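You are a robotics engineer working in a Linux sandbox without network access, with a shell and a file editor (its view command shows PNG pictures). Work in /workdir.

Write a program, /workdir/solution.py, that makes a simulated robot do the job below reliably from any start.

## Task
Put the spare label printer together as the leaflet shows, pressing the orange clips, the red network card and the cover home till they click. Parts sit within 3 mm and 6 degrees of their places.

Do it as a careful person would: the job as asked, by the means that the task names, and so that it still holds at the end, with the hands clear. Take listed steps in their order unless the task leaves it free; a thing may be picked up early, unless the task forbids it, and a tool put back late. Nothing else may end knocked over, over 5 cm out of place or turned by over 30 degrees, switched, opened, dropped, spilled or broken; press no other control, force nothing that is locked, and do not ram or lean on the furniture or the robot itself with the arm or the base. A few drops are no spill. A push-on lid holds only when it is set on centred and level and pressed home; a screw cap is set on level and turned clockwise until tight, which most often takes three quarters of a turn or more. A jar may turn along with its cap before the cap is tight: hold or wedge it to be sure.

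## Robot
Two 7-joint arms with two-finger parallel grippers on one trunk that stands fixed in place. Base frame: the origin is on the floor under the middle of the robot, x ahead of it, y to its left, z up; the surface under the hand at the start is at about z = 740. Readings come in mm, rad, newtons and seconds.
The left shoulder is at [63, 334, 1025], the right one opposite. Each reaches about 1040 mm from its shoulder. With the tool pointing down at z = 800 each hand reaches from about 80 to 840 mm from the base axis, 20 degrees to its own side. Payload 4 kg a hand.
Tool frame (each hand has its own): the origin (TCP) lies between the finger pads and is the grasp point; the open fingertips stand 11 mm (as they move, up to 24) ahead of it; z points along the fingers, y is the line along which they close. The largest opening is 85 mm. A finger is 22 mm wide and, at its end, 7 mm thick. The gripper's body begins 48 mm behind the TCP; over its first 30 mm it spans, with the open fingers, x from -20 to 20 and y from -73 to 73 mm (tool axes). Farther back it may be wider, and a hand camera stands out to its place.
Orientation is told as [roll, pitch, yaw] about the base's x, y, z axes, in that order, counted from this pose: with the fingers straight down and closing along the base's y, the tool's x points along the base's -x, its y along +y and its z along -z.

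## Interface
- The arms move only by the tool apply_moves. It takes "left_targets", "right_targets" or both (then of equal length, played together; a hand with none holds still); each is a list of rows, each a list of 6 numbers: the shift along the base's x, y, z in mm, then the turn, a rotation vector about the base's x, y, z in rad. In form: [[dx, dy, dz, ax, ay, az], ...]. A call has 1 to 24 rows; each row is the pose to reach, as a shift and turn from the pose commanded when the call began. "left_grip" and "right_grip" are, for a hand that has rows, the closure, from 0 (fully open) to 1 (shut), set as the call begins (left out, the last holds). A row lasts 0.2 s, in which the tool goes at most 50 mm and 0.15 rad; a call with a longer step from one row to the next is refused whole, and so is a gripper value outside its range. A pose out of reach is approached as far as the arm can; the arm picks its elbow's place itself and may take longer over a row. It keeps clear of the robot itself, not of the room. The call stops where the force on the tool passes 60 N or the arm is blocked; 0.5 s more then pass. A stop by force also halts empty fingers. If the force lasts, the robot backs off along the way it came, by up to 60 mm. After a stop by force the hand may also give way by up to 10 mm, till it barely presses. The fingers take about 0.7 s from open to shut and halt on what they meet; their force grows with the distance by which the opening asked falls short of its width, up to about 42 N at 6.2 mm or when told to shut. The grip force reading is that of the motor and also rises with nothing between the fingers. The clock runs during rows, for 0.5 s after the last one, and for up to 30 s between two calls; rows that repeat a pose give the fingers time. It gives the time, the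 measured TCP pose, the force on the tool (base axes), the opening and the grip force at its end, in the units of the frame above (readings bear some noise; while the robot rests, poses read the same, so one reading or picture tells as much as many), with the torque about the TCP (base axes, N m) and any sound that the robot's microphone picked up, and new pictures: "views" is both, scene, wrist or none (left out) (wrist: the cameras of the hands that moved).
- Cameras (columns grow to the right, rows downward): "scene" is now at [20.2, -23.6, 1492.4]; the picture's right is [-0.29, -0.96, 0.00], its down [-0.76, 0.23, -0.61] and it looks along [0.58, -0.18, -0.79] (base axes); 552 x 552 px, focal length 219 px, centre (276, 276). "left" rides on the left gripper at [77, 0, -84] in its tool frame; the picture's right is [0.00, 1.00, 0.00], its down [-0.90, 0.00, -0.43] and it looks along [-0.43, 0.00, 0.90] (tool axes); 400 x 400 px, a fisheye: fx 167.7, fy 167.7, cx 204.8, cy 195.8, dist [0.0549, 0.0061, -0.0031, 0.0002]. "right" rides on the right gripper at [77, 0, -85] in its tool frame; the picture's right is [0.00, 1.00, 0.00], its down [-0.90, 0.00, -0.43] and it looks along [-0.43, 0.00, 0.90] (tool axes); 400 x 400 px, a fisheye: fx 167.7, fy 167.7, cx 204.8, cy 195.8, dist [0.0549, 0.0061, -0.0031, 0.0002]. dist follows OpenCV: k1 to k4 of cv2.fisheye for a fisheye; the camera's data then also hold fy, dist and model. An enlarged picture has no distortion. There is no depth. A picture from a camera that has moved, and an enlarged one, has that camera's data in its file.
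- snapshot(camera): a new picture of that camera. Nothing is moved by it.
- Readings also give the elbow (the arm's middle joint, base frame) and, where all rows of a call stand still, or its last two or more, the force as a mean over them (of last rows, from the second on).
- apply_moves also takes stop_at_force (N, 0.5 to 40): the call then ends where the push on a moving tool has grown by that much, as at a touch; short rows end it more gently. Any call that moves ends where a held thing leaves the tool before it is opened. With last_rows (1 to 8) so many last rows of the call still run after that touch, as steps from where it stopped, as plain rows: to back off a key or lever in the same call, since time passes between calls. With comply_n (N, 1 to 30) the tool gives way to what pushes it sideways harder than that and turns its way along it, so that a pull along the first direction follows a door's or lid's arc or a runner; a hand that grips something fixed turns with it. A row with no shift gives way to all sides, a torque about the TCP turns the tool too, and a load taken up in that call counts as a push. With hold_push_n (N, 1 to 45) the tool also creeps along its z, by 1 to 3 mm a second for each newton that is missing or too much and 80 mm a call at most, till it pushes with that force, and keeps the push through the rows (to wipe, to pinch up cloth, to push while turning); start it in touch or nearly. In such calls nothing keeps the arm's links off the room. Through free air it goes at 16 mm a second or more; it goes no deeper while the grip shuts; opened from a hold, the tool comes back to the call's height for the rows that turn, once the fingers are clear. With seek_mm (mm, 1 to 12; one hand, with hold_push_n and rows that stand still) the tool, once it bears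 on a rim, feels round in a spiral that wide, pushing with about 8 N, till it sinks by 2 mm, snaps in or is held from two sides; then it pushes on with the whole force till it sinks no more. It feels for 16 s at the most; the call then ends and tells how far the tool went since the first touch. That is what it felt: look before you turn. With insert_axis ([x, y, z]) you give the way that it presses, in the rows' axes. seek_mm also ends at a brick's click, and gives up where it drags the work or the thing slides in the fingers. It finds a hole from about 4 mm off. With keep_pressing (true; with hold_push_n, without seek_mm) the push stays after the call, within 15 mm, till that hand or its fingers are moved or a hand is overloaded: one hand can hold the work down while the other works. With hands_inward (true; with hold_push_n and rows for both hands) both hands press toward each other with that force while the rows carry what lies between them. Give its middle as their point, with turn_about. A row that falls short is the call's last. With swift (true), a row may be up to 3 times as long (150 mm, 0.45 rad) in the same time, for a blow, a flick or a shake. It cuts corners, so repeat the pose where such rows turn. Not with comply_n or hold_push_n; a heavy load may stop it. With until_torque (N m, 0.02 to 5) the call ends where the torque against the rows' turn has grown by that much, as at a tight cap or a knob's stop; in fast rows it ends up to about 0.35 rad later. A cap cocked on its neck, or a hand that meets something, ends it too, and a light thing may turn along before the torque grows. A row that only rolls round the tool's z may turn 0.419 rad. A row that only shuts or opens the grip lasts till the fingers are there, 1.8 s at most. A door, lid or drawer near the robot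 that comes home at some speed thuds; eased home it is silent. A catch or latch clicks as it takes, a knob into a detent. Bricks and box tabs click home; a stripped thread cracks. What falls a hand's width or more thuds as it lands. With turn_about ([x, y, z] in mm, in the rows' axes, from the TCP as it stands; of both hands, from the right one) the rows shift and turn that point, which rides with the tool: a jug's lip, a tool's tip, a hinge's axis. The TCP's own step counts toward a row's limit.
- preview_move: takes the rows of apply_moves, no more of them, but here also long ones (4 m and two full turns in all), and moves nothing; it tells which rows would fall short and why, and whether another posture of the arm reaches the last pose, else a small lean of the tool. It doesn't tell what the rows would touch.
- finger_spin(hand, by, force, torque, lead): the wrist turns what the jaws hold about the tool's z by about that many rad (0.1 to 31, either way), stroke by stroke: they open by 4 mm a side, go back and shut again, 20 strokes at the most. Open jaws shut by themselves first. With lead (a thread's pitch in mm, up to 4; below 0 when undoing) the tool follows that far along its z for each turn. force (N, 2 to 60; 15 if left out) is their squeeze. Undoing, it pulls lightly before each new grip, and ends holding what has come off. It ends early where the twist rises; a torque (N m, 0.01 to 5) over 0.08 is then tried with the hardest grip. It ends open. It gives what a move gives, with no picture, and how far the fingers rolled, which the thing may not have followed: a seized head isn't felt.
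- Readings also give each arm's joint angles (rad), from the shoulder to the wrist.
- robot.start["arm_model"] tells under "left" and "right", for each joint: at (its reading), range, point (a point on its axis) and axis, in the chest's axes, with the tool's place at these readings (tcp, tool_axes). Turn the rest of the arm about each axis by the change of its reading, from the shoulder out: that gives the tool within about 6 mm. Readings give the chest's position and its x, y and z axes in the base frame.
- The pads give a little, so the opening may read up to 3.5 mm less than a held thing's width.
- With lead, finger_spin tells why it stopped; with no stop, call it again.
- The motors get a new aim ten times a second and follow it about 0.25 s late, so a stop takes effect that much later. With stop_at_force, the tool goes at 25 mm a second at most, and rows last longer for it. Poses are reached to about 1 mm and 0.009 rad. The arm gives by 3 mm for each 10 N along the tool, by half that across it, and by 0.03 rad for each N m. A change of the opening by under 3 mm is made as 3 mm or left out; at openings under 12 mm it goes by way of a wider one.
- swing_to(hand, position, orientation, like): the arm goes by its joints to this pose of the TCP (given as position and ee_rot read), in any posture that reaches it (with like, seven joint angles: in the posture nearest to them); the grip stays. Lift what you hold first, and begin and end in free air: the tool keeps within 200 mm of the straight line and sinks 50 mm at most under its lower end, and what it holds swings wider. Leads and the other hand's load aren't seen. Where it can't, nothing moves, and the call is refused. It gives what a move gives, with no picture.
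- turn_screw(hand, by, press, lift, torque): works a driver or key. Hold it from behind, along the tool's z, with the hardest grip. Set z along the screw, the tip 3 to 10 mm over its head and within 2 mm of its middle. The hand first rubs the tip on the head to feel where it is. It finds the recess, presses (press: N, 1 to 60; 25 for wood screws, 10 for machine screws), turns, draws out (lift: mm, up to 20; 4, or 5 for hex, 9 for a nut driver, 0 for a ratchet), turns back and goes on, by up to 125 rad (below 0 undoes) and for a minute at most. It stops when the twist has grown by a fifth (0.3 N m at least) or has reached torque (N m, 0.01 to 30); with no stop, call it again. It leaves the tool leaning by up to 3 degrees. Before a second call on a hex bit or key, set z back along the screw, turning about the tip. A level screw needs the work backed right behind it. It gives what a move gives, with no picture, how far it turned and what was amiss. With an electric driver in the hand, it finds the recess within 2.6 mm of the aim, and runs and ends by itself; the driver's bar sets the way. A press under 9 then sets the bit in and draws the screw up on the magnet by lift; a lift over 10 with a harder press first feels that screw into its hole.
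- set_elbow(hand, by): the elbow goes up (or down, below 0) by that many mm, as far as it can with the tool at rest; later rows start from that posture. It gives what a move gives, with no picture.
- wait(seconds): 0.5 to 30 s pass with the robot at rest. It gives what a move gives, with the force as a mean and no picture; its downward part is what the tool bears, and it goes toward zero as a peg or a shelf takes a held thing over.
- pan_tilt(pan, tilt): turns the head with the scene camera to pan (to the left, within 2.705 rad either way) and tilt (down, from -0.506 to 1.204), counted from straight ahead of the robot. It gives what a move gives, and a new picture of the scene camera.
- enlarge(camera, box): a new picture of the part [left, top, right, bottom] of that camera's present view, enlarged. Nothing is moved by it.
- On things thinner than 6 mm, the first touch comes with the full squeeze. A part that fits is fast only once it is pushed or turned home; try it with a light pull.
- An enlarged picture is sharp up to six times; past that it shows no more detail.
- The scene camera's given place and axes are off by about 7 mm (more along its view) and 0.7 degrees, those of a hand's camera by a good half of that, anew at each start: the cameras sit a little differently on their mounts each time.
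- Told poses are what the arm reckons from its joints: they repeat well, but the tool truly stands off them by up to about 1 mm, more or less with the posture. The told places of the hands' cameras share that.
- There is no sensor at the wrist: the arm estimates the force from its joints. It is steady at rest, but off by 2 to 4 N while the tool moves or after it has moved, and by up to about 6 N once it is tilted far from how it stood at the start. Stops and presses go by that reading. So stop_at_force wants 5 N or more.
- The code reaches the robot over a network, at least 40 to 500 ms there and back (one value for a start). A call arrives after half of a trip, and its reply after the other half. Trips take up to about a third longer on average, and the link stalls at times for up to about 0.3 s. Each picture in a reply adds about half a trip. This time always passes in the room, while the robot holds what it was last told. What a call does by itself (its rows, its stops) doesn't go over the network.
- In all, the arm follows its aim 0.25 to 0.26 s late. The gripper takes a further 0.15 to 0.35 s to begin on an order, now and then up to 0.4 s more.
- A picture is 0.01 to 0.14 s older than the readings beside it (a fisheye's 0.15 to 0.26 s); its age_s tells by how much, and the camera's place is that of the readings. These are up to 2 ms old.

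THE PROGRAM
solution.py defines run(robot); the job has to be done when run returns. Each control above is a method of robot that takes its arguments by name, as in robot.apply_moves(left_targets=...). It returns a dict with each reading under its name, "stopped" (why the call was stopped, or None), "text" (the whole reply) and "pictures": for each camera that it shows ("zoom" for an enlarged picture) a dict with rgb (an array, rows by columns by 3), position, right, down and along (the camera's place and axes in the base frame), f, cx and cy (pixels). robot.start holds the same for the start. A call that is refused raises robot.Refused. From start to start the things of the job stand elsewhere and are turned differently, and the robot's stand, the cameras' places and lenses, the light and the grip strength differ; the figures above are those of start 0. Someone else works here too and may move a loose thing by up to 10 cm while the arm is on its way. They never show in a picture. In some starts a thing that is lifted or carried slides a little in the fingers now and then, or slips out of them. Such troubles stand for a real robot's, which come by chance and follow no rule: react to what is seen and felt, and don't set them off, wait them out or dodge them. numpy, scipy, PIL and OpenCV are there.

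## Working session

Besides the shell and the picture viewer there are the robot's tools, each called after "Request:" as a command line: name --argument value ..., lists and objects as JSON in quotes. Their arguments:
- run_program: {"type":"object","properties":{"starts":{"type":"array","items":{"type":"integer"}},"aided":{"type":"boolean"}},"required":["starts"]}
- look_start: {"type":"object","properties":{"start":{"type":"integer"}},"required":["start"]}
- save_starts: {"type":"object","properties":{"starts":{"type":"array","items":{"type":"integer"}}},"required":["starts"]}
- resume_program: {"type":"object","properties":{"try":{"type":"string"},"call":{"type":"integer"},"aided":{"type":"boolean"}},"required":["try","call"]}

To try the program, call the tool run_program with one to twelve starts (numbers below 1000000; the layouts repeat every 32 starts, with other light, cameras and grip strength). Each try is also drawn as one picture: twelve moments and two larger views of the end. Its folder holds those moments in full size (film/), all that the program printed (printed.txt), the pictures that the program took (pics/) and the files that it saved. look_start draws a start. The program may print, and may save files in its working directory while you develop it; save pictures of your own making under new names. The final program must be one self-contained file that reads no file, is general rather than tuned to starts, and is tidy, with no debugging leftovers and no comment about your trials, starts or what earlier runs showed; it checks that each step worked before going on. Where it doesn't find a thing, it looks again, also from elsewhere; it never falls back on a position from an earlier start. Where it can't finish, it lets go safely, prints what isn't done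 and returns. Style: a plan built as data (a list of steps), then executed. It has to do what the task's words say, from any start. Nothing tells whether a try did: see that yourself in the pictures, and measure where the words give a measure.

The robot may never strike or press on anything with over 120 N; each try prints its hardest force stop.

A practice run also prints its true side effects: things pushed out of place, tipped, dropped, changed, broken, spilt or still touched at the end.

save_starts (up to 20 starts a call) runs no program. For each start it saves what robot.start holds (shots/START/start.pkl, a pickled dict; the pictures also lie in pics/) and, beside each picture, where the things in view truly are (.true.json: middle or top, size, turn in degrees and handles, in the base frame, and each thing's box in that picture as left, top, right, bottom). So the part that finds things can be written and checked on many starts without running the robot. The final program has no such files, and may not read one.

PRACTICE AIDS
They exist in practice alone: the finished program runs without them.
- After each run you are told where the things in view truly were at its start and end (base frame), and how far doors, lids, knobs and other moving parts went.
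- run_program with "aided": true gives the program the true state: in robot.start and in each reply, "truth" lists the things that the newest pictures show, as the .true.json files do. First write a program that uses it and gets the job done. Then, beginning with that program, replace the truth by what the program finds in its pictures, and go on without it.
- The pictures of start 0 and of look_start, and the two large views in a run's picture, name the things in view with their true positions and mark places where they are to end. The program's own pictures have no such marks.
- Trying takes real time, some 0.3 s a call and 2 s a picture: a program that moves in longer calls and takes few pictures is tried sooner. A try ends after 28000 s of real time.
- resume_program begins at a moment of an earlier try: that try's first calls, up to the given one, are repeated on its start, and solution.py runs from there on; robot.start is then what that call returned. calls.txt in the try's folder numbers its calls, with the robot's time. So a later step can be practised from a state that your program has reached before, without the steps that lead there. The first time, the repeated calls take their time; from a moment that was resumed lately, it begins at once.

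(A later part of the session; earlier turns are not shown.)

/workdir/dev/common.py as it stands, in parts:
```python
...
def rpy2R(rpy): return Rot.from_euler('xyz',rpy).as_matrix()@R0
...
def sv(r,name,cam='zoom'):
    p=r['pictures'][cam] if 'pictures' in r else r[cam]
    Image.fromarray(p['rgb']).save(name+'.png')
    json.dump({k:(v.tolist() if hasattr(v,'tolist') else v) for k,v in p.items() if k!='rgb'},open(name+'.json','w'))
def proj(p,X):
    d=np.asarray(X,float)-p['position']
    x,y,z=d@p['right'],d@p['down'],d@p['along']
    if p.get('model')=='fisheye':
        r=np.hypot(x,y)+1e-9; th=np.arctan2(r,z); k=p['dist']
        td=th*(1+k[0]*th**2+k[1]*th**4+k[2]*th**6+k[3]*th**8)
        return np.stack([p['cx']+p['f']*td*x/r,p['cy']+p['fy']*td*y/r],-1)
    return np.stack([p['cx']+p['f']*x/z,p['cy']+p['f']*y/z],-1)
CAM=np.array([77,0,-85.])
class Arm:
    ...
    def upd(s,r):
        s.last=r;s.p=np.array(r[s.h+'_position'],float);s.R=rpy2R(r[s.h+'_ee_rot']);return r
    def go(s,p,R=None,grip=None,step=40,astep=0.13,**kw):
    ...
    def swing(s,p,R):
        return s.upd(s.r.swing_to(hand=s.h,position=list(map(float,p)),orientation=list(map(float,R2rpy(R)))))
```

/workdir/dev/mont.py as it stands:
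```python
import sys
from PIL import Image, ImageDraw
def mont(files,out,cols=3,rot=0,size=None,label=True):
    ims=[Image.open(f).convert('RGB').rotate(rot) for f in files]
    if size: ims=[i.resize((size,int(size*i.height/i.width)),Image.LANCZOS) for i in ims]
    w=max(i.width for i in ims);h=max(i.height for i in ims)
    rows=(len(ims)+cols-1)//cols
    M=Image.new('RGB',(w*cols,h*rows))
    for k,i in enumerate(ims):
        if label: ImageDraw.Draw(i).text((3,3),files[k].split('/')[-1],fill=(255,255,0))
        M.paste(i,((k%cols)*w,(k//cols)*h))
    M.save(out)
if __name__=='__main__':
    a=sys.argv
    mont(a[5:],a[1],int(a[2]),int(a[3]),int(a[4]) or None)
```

View /tmp/m.png

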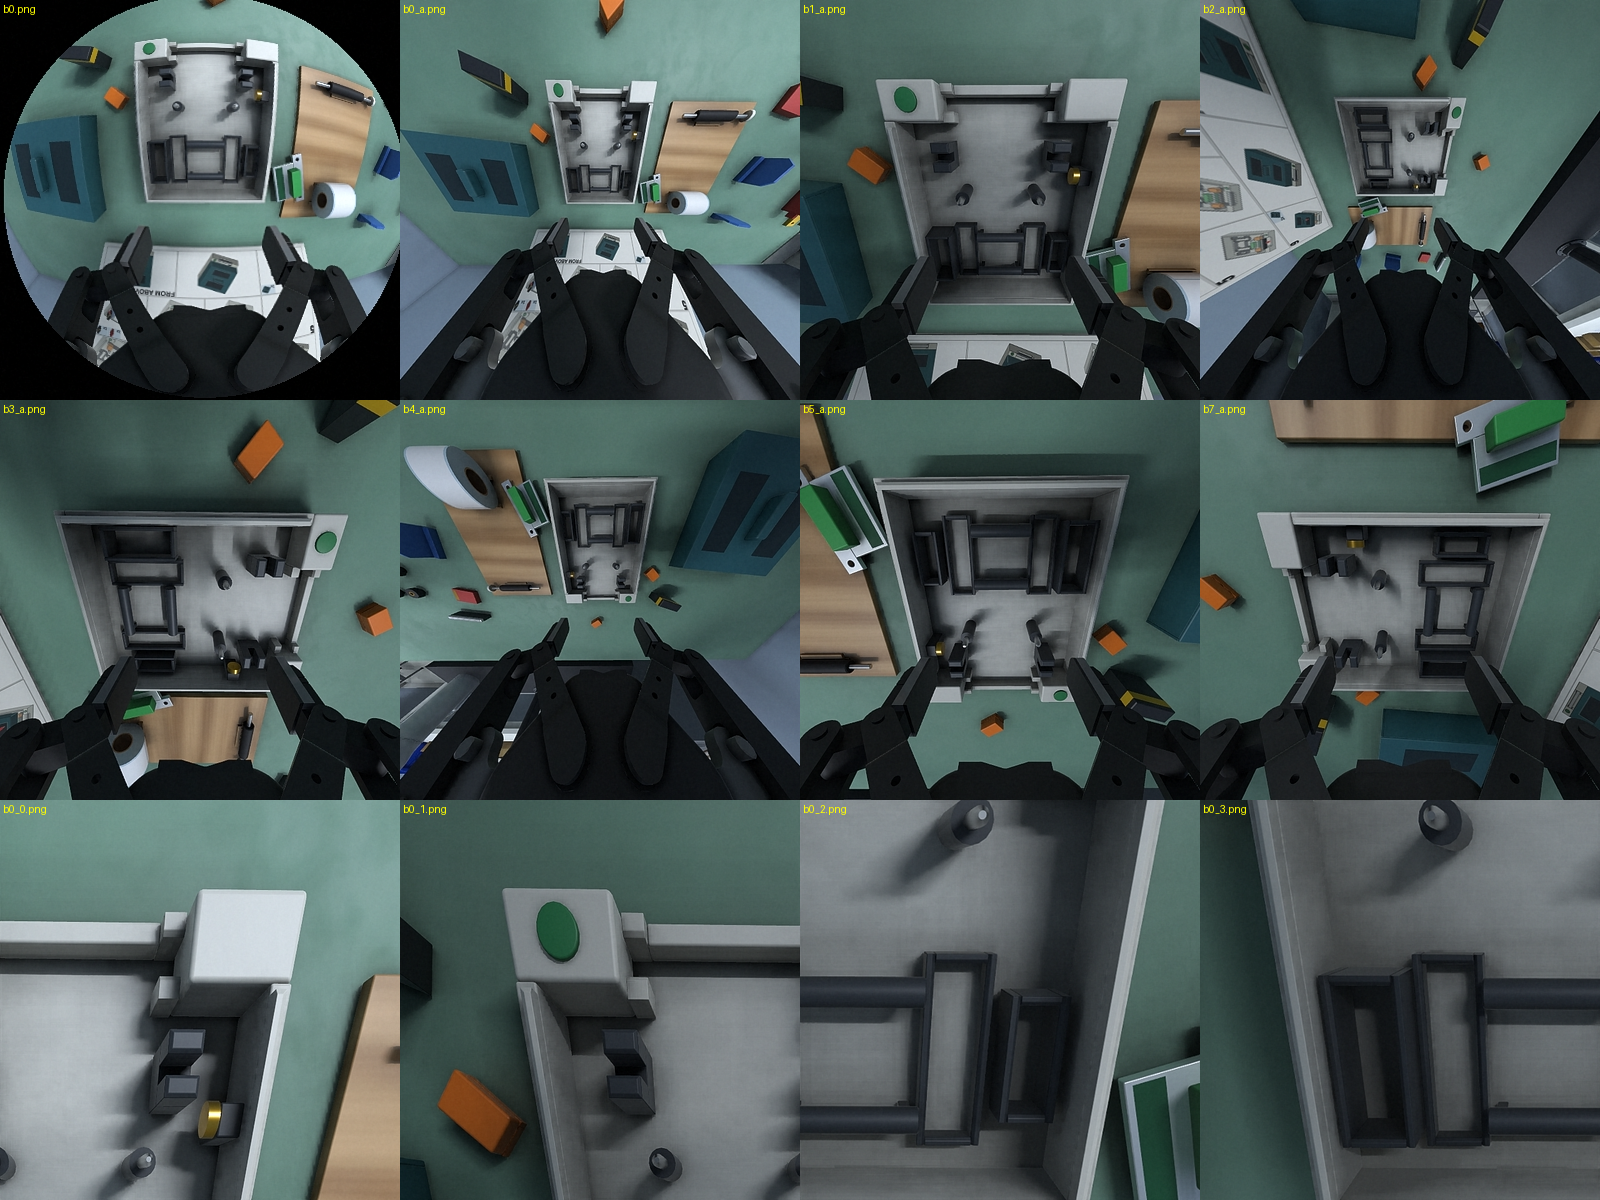

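```bash
cd /workdir; cat >> dev/common.py <<'EOF'
def campic(robot,A):
    cam=A.h
    pic=dict(robot.start['pictures'][cam]); s=robot.start
    Rs=rpy2R(s[cam+'_ee_rot']); ps=np.array(s[cam+'_position'])
    T=A.R@Rs.T
    pic['position']=A.p+T@(pic['position']-ps)
    for k in('right','down','along'):pic[k]=T@pic[k]
    return pic
def zoomat(robot,A,X,half_mm,name):
    pic=campic(robot,A);X=np.array(X,float)
    u,v=proj(pic,X); half=half_mm/np.linalg.norm(X-pic['position'])*170
    r=robot.enlarge(camera=A.h,box=[float(max(0,u-half)),float(max(0,v-half)),float(min(400,u+half)),float(min(400,v+half))])
    r['pictures']['zoom']['tcp']=A.p; r['pictures']['zoom']['R']=A.R
    sv(r,name); return r
def things(r):
    t=r['truth']; return t['things'] if isinstance(t,dict) else t
def Rz(a): return Rot.from_euler('z',a).as_matrix()
EOF
cat > dev/e3.py <<'EOF'
def run(robot):
    A=Arm(robot,'right');L=Arm(robot,'left')
    L.go([400,450,1050])
    T={}
    for t in things(robot.start): T.setdefault(t['name'],[]).append(t)
    for nm,key,i in (('roller','platen roller',0),('head','print head',0),('bar','peel bar',0),('guide','roll guide',1),('batt','battery pack',0),('clip','bearing clip',0),('card','network card',0),('cover','spare printer cover',0),('roll','narrow label roll',0)):
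        t=sorted(T[key],key=lambda t:-t['centre'][0])[i]; c=np.array(t['centre']); yb=np.radians(t['yaw']); half=max(t['size'])*0.62+6
        print(nm,t)
        for k in range(4):
            yaw=(yb+k*np.pi/2+np.pi)%(2*np.pi)-np.pi
            R=rpy2R([0,0,yaw]); top=t['foot_top_z'][1]
            for j,(off,h) in enumerate(((-20,top+70+(70 if nm=='cover' else 0)),(-130,top+45))):
                if nm in('cover','roll') and j==1: off=-150;h=top+70
                cam=c+R@np.array([-off,0,0]); cam[2]=max(h,835)+85
                p=cam-R@CAM
                try:
                    if j==0: A.swing(p+[0,0,60],R)
                    A.go(p,R); A.upd(robot.wait(seconds=0.5))
                    zoomat(robot,A,c,half,f'{nm}{k}{j}')
                except robot.Refused as e: print(nm,k,j,e);break
            A.go(A.p+[0,0,70])
EOF
cat dev/common.py dev/e3.py > solution.py
```

```text
(no output)
```

Request:
run_program --starts '[14]' --aided true

```text
start 14: the program ran to its end; ended at 397 s after 259 calls; force stops 0; side effects: none; picture: runs/007_start14/film.png
truly, at the start (base frame, mm): spare printer base middle [602.0, -375.0, 767.0], turned 101.0 degrees; platen roller middle [541.0, -138.0, 757.0], turned 8.0 degrees; print head middle [468.0, 67.0, 751.0], turned 125.0 degrees; peel bar middle [383.0, -41.0, 754.0], turned -26.0 degrees; narrow label roll middle [715.0, -117.0, 777.0], turned 8.0 degrees; roll guide middle [691.0, 22.0, 767.0], turned 115.0 degrees; roll guide middle [591.0, 72.0, 767.0], turned -113.0 degrees; battery pack middle [446.0, -249.0, 768.0], turned -162.0 degrees; bearing clip middle [430.0, -407.0, 748.0], turned -175.0 degrees; bearing clip middle [541.0, -510.0, 748.0], turned -149.0 degrees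; network card middle [358.0, -183.0, 746.0], turned 96.0 degrees; spare printer cover middle [679.0, -677.0, 771.0], turned -22.0 degrees; thumb nut middle [515.0, 178.0, 748.0], turned 90.0 degrees; thumb nut middle [573.0, 178.0, 748.0], turned 90.0 degrees; parts board middle [641.0, -127.0, 746.0], turned -82.0 degrees; thumb nut middle [515.0, 238.0, 748.0], turned 90.0 degrees
truly, at the end (base frame, mm): spare printer base middle [602.0, -375.0, 767.0], turned 101.0 degrees; platen roller middle [541.0, -138.0, 757.0], turned 8.0 degrees; print head middle [468.0, 67.0, 751.0], turned 125.0 degrees; peel bar middle [383.0, -41.0, 754.0], turned -26.0 degrees; narrow label roll middle [715.0, -117.0, 777.0], turned 8.0 degrees; roll guide middle [691.0, 22.0, 767.0], turned 115.0 degrees; roll guide middle [591.0, 72.0, 767.0], turned -113.0 degrees; battery pack middle [446.0, -249.0, 768.0], turned -162.0 degrees; bearing clip middle [430.0, -407.0, 748.0], turned -175.0 degrees; network card middle [358.0, -183.0, 746.0], turned 96.0 degrees; spare printer cover middle [679.0, -677.0, 771.0], turned -22.0 degrees; parts board middle [641.0, -127.0, 746.0], turned -82.0 degrees; thumb nut middle [573.0, 178.0, 748.0], turned 90.0 degrees; end stop middle [690.0, 245.0, 766.0], turned -90.0 degrees; thumb nut middle [515.0, 178.0, 748.0], turned 90.0 degrees; leaflet middle [919.0, -320.0, 873.0], turned -90.0 degrees
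roller {'name': 'platen roller', 'centre': [541.0, -138.0, 757.0], 'size': [18.0, 18.0, 125.0], 'yaw': 8.0, 'tilt': 90, 'foot_top_z': [747.0, 768.0]}
head {'name': 'print head', 'centre': [468.0, 67.0, 751.0], 'size': [82.0, 50.0, 22.0], 'yaw': 125.0, 'tilt': 0, 'foot_top_z': [740.0, 762.0]}
bar {'name': 'peel bar', 'centre': [383.0, -41.0, 754.0], 'size': [88.0, 10.0, 28.0], 'yaw': -26.0, 'tilt': 0, 'foot_top_z': [740.0, 768.0]}
guide {'name': 'roll guide', 'centre': [591.0, 72.0, 767.0], 'size': [16.0, 60.0, 54.0], 'yaw': -113.0, 'tilt': 0, 'foot_top_z': [740.0, 794.0]}
guide 2 0 it found no way there; nothing moved
batt {'name': 'battery pack', 'centre': [446.0, -249.0, 768.0], 'size': [18.0, 50.0, 56.0], 'yaw': -162.0, 'tilt': 0, 'foot_top_z': [740.0, 796.0]}
clip {'name': 'bearing clip', 'centre': [541.0, -510.0, 748.0], 'size': [20.0, 29.0, 17.0], 'yaw': -149.0, 'tilt': 0, 'foot_top_z': [740.0, 757.0]}
card {'name': 'network card', 'centre': [358.0, -183.0, 746.0], 'size': [12.0, 36.0, 52.0], 'yaw': 96.0, 'tilt': 90, 'foot_top_z': [740.0, 752.0]}
cover {'name': 'spare printer cover', 'centre': [679.0, -677.0, 771.0], 'size': [168.0, 183.0, 63.0], 'yaw': -22.0, 'tilt': 0, 'foot_top_z': [740.0, 803.0]}
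cover 0 0 it found no way there; nothing moved
cover 1 0 it found no way there; nothing moved
cover 3 0 it found no way there; nothing moved
roll {'name': 'narrow label roll', 'centre': [715.0, -117.0, 777.0], 'size': [58.0, 58.0, 52.0], 'yaw': 8.0, 'tilt': 90, 'foot_top_z': [748.0, 806.0]}
roll 0 0 it found no way there; nothing moved
```

```bash
cd /workdir; d=runs/007_start14; python3 dev/mont.py /tmp/m.png 4 0 0 $d/roller?0.png $d/roller?1.png $d/head?0.png $d/head?1.png;  python3 dev/mont.py /tmp/m2.png 4 0 0 $d/clip?0.png $d/clip?1.png $d/card?0.png $d/card?1.png
```

```text
(no output)
```

View /tmp/m.png

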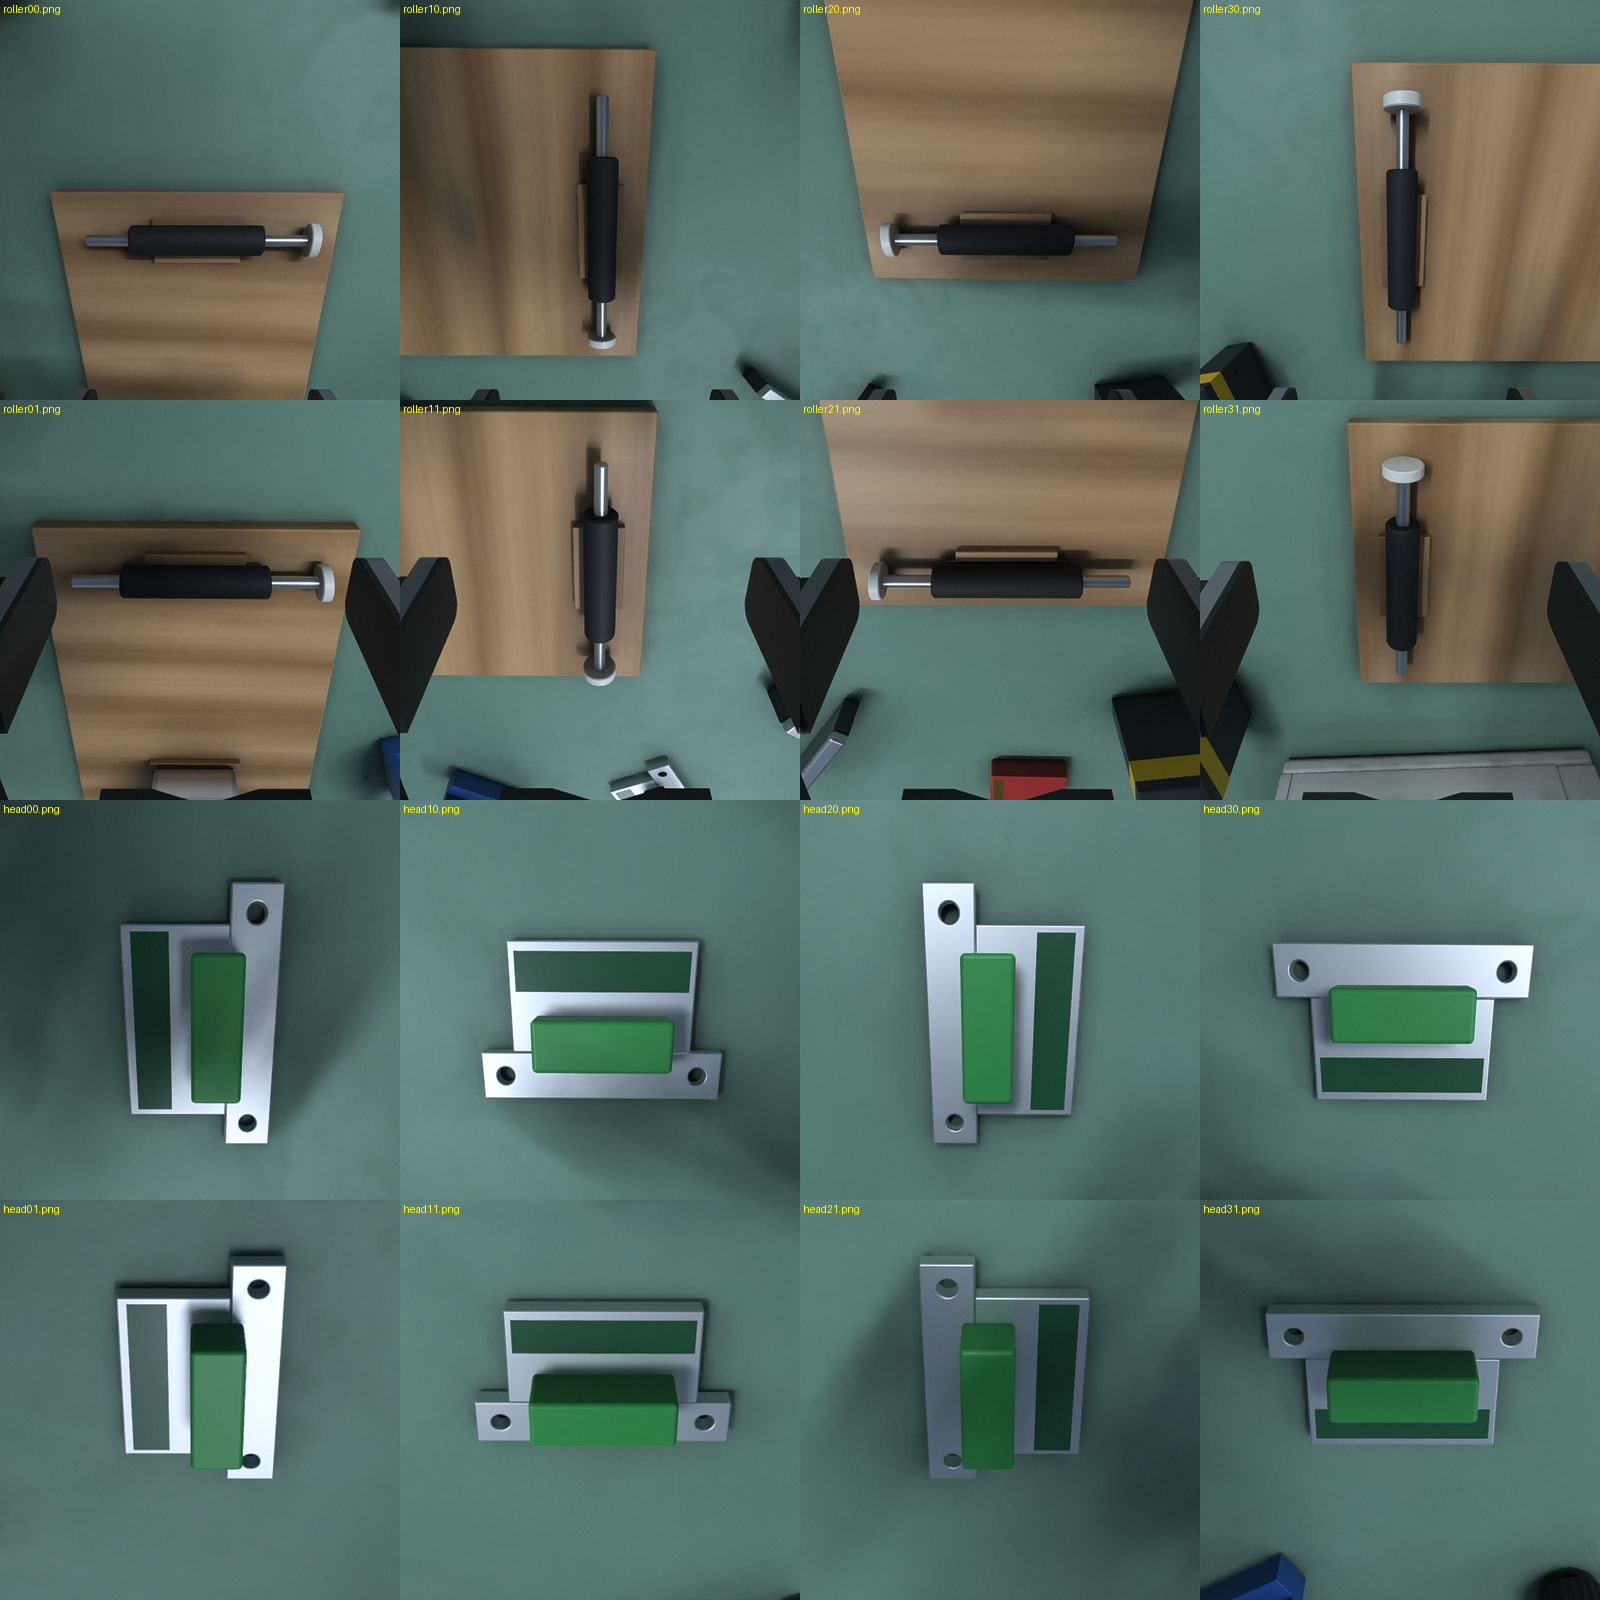

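View /tmp/m2.png

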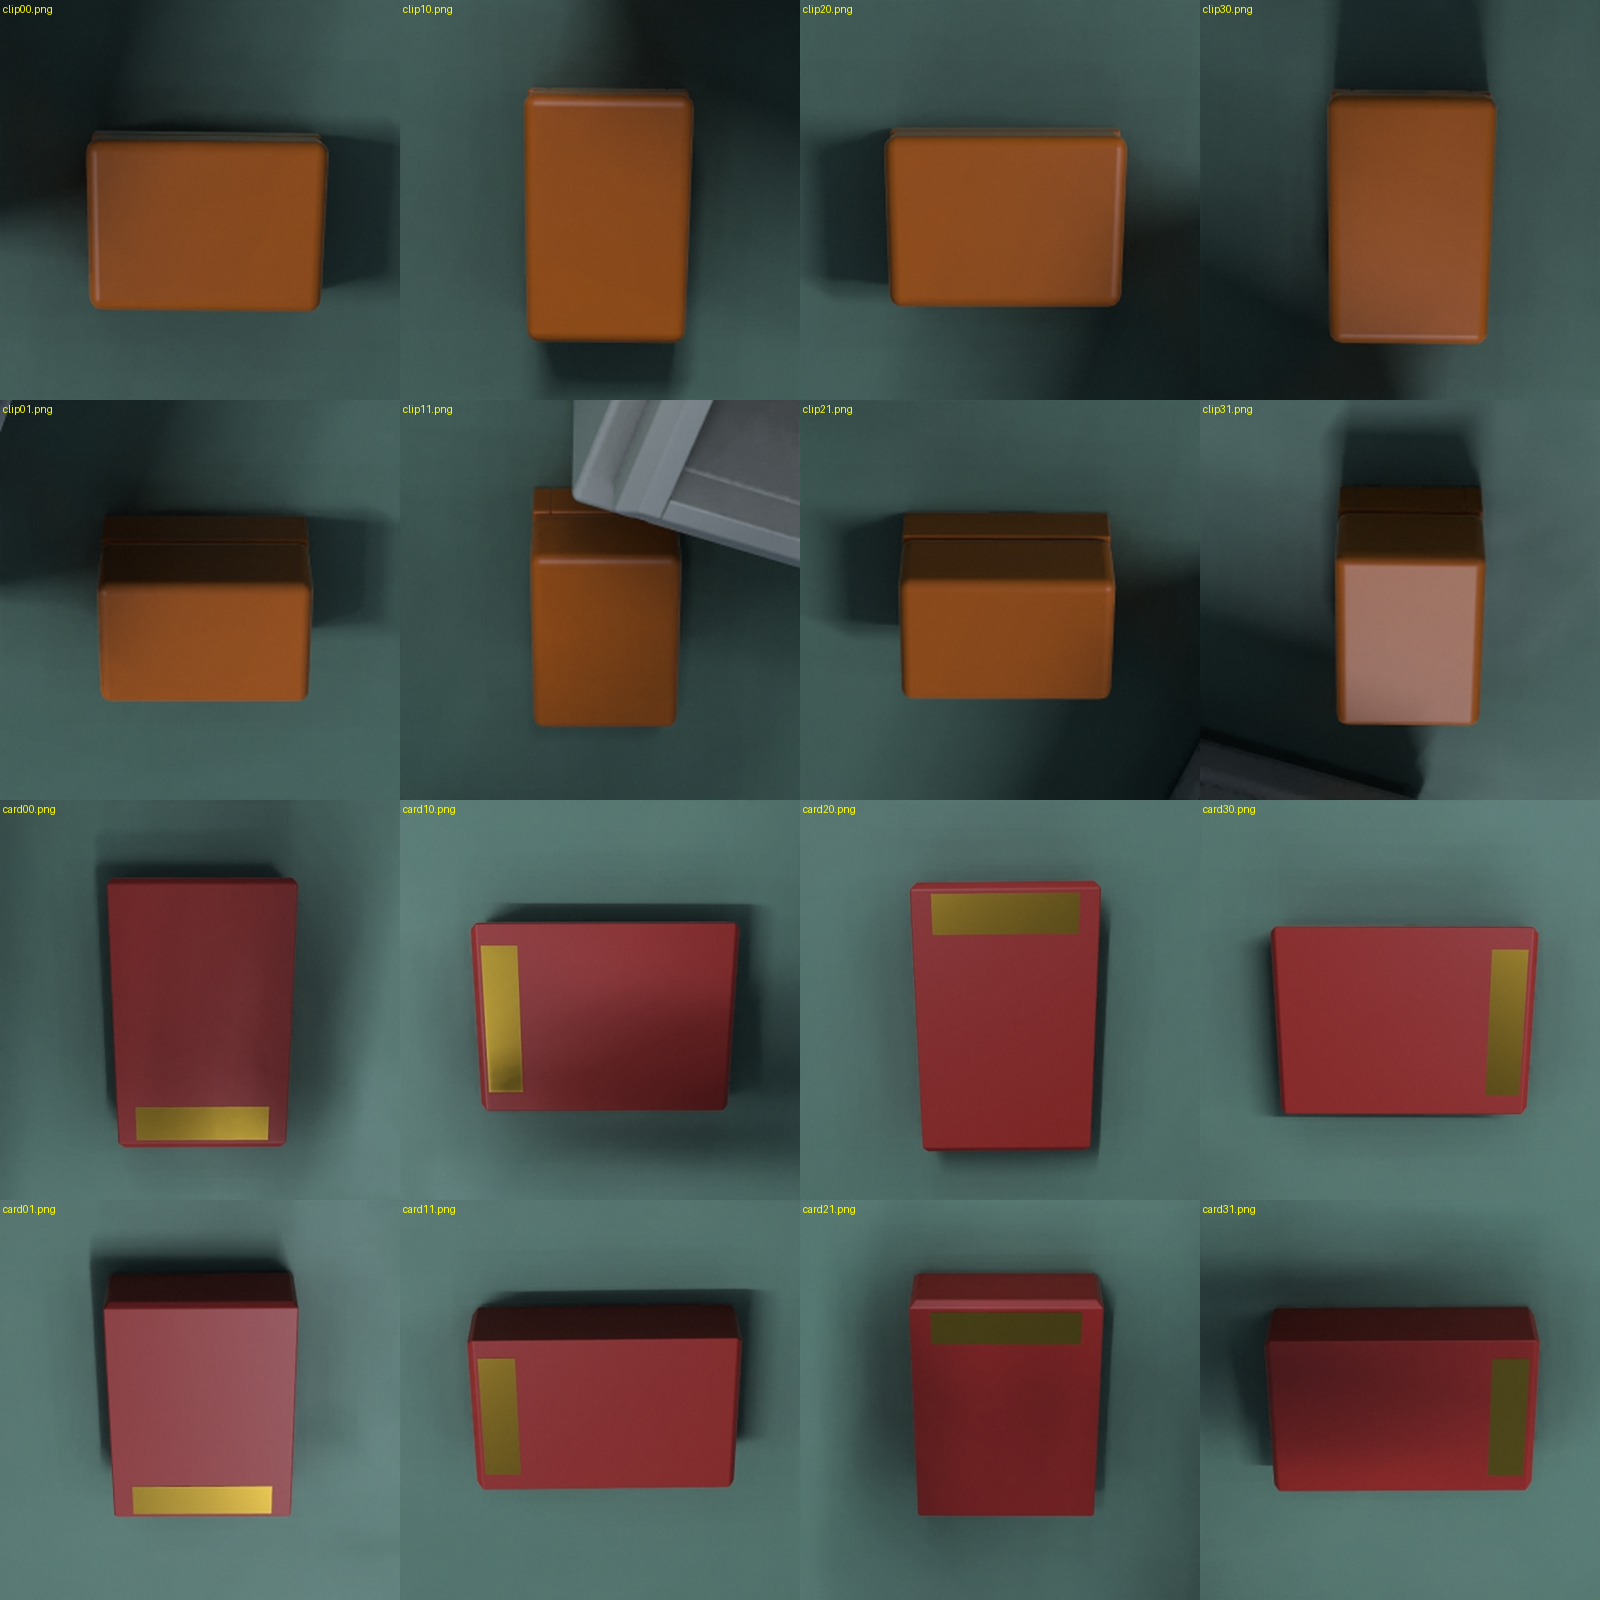

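```bash
cd /workdir; d=runs/007_start14; python3 dev/mont.py /tmp/m.png 4 0 330 $d/bar00.png $d/bar10.png $d/bar01.png $d/bar11.png $d/bar31.png $d/guide00.png $d/guide01.png $d/guide11.png $d/guide31.png $d/batt00.png $d/batt01.png $d/batt21.png $d/batt11.png $d/cover20.png $d/cover21.png  $d/roll10.png $d/roll11.png $d/roll21.png $d/roll31.png $d/bar21.png
```

```text
(no output)
```

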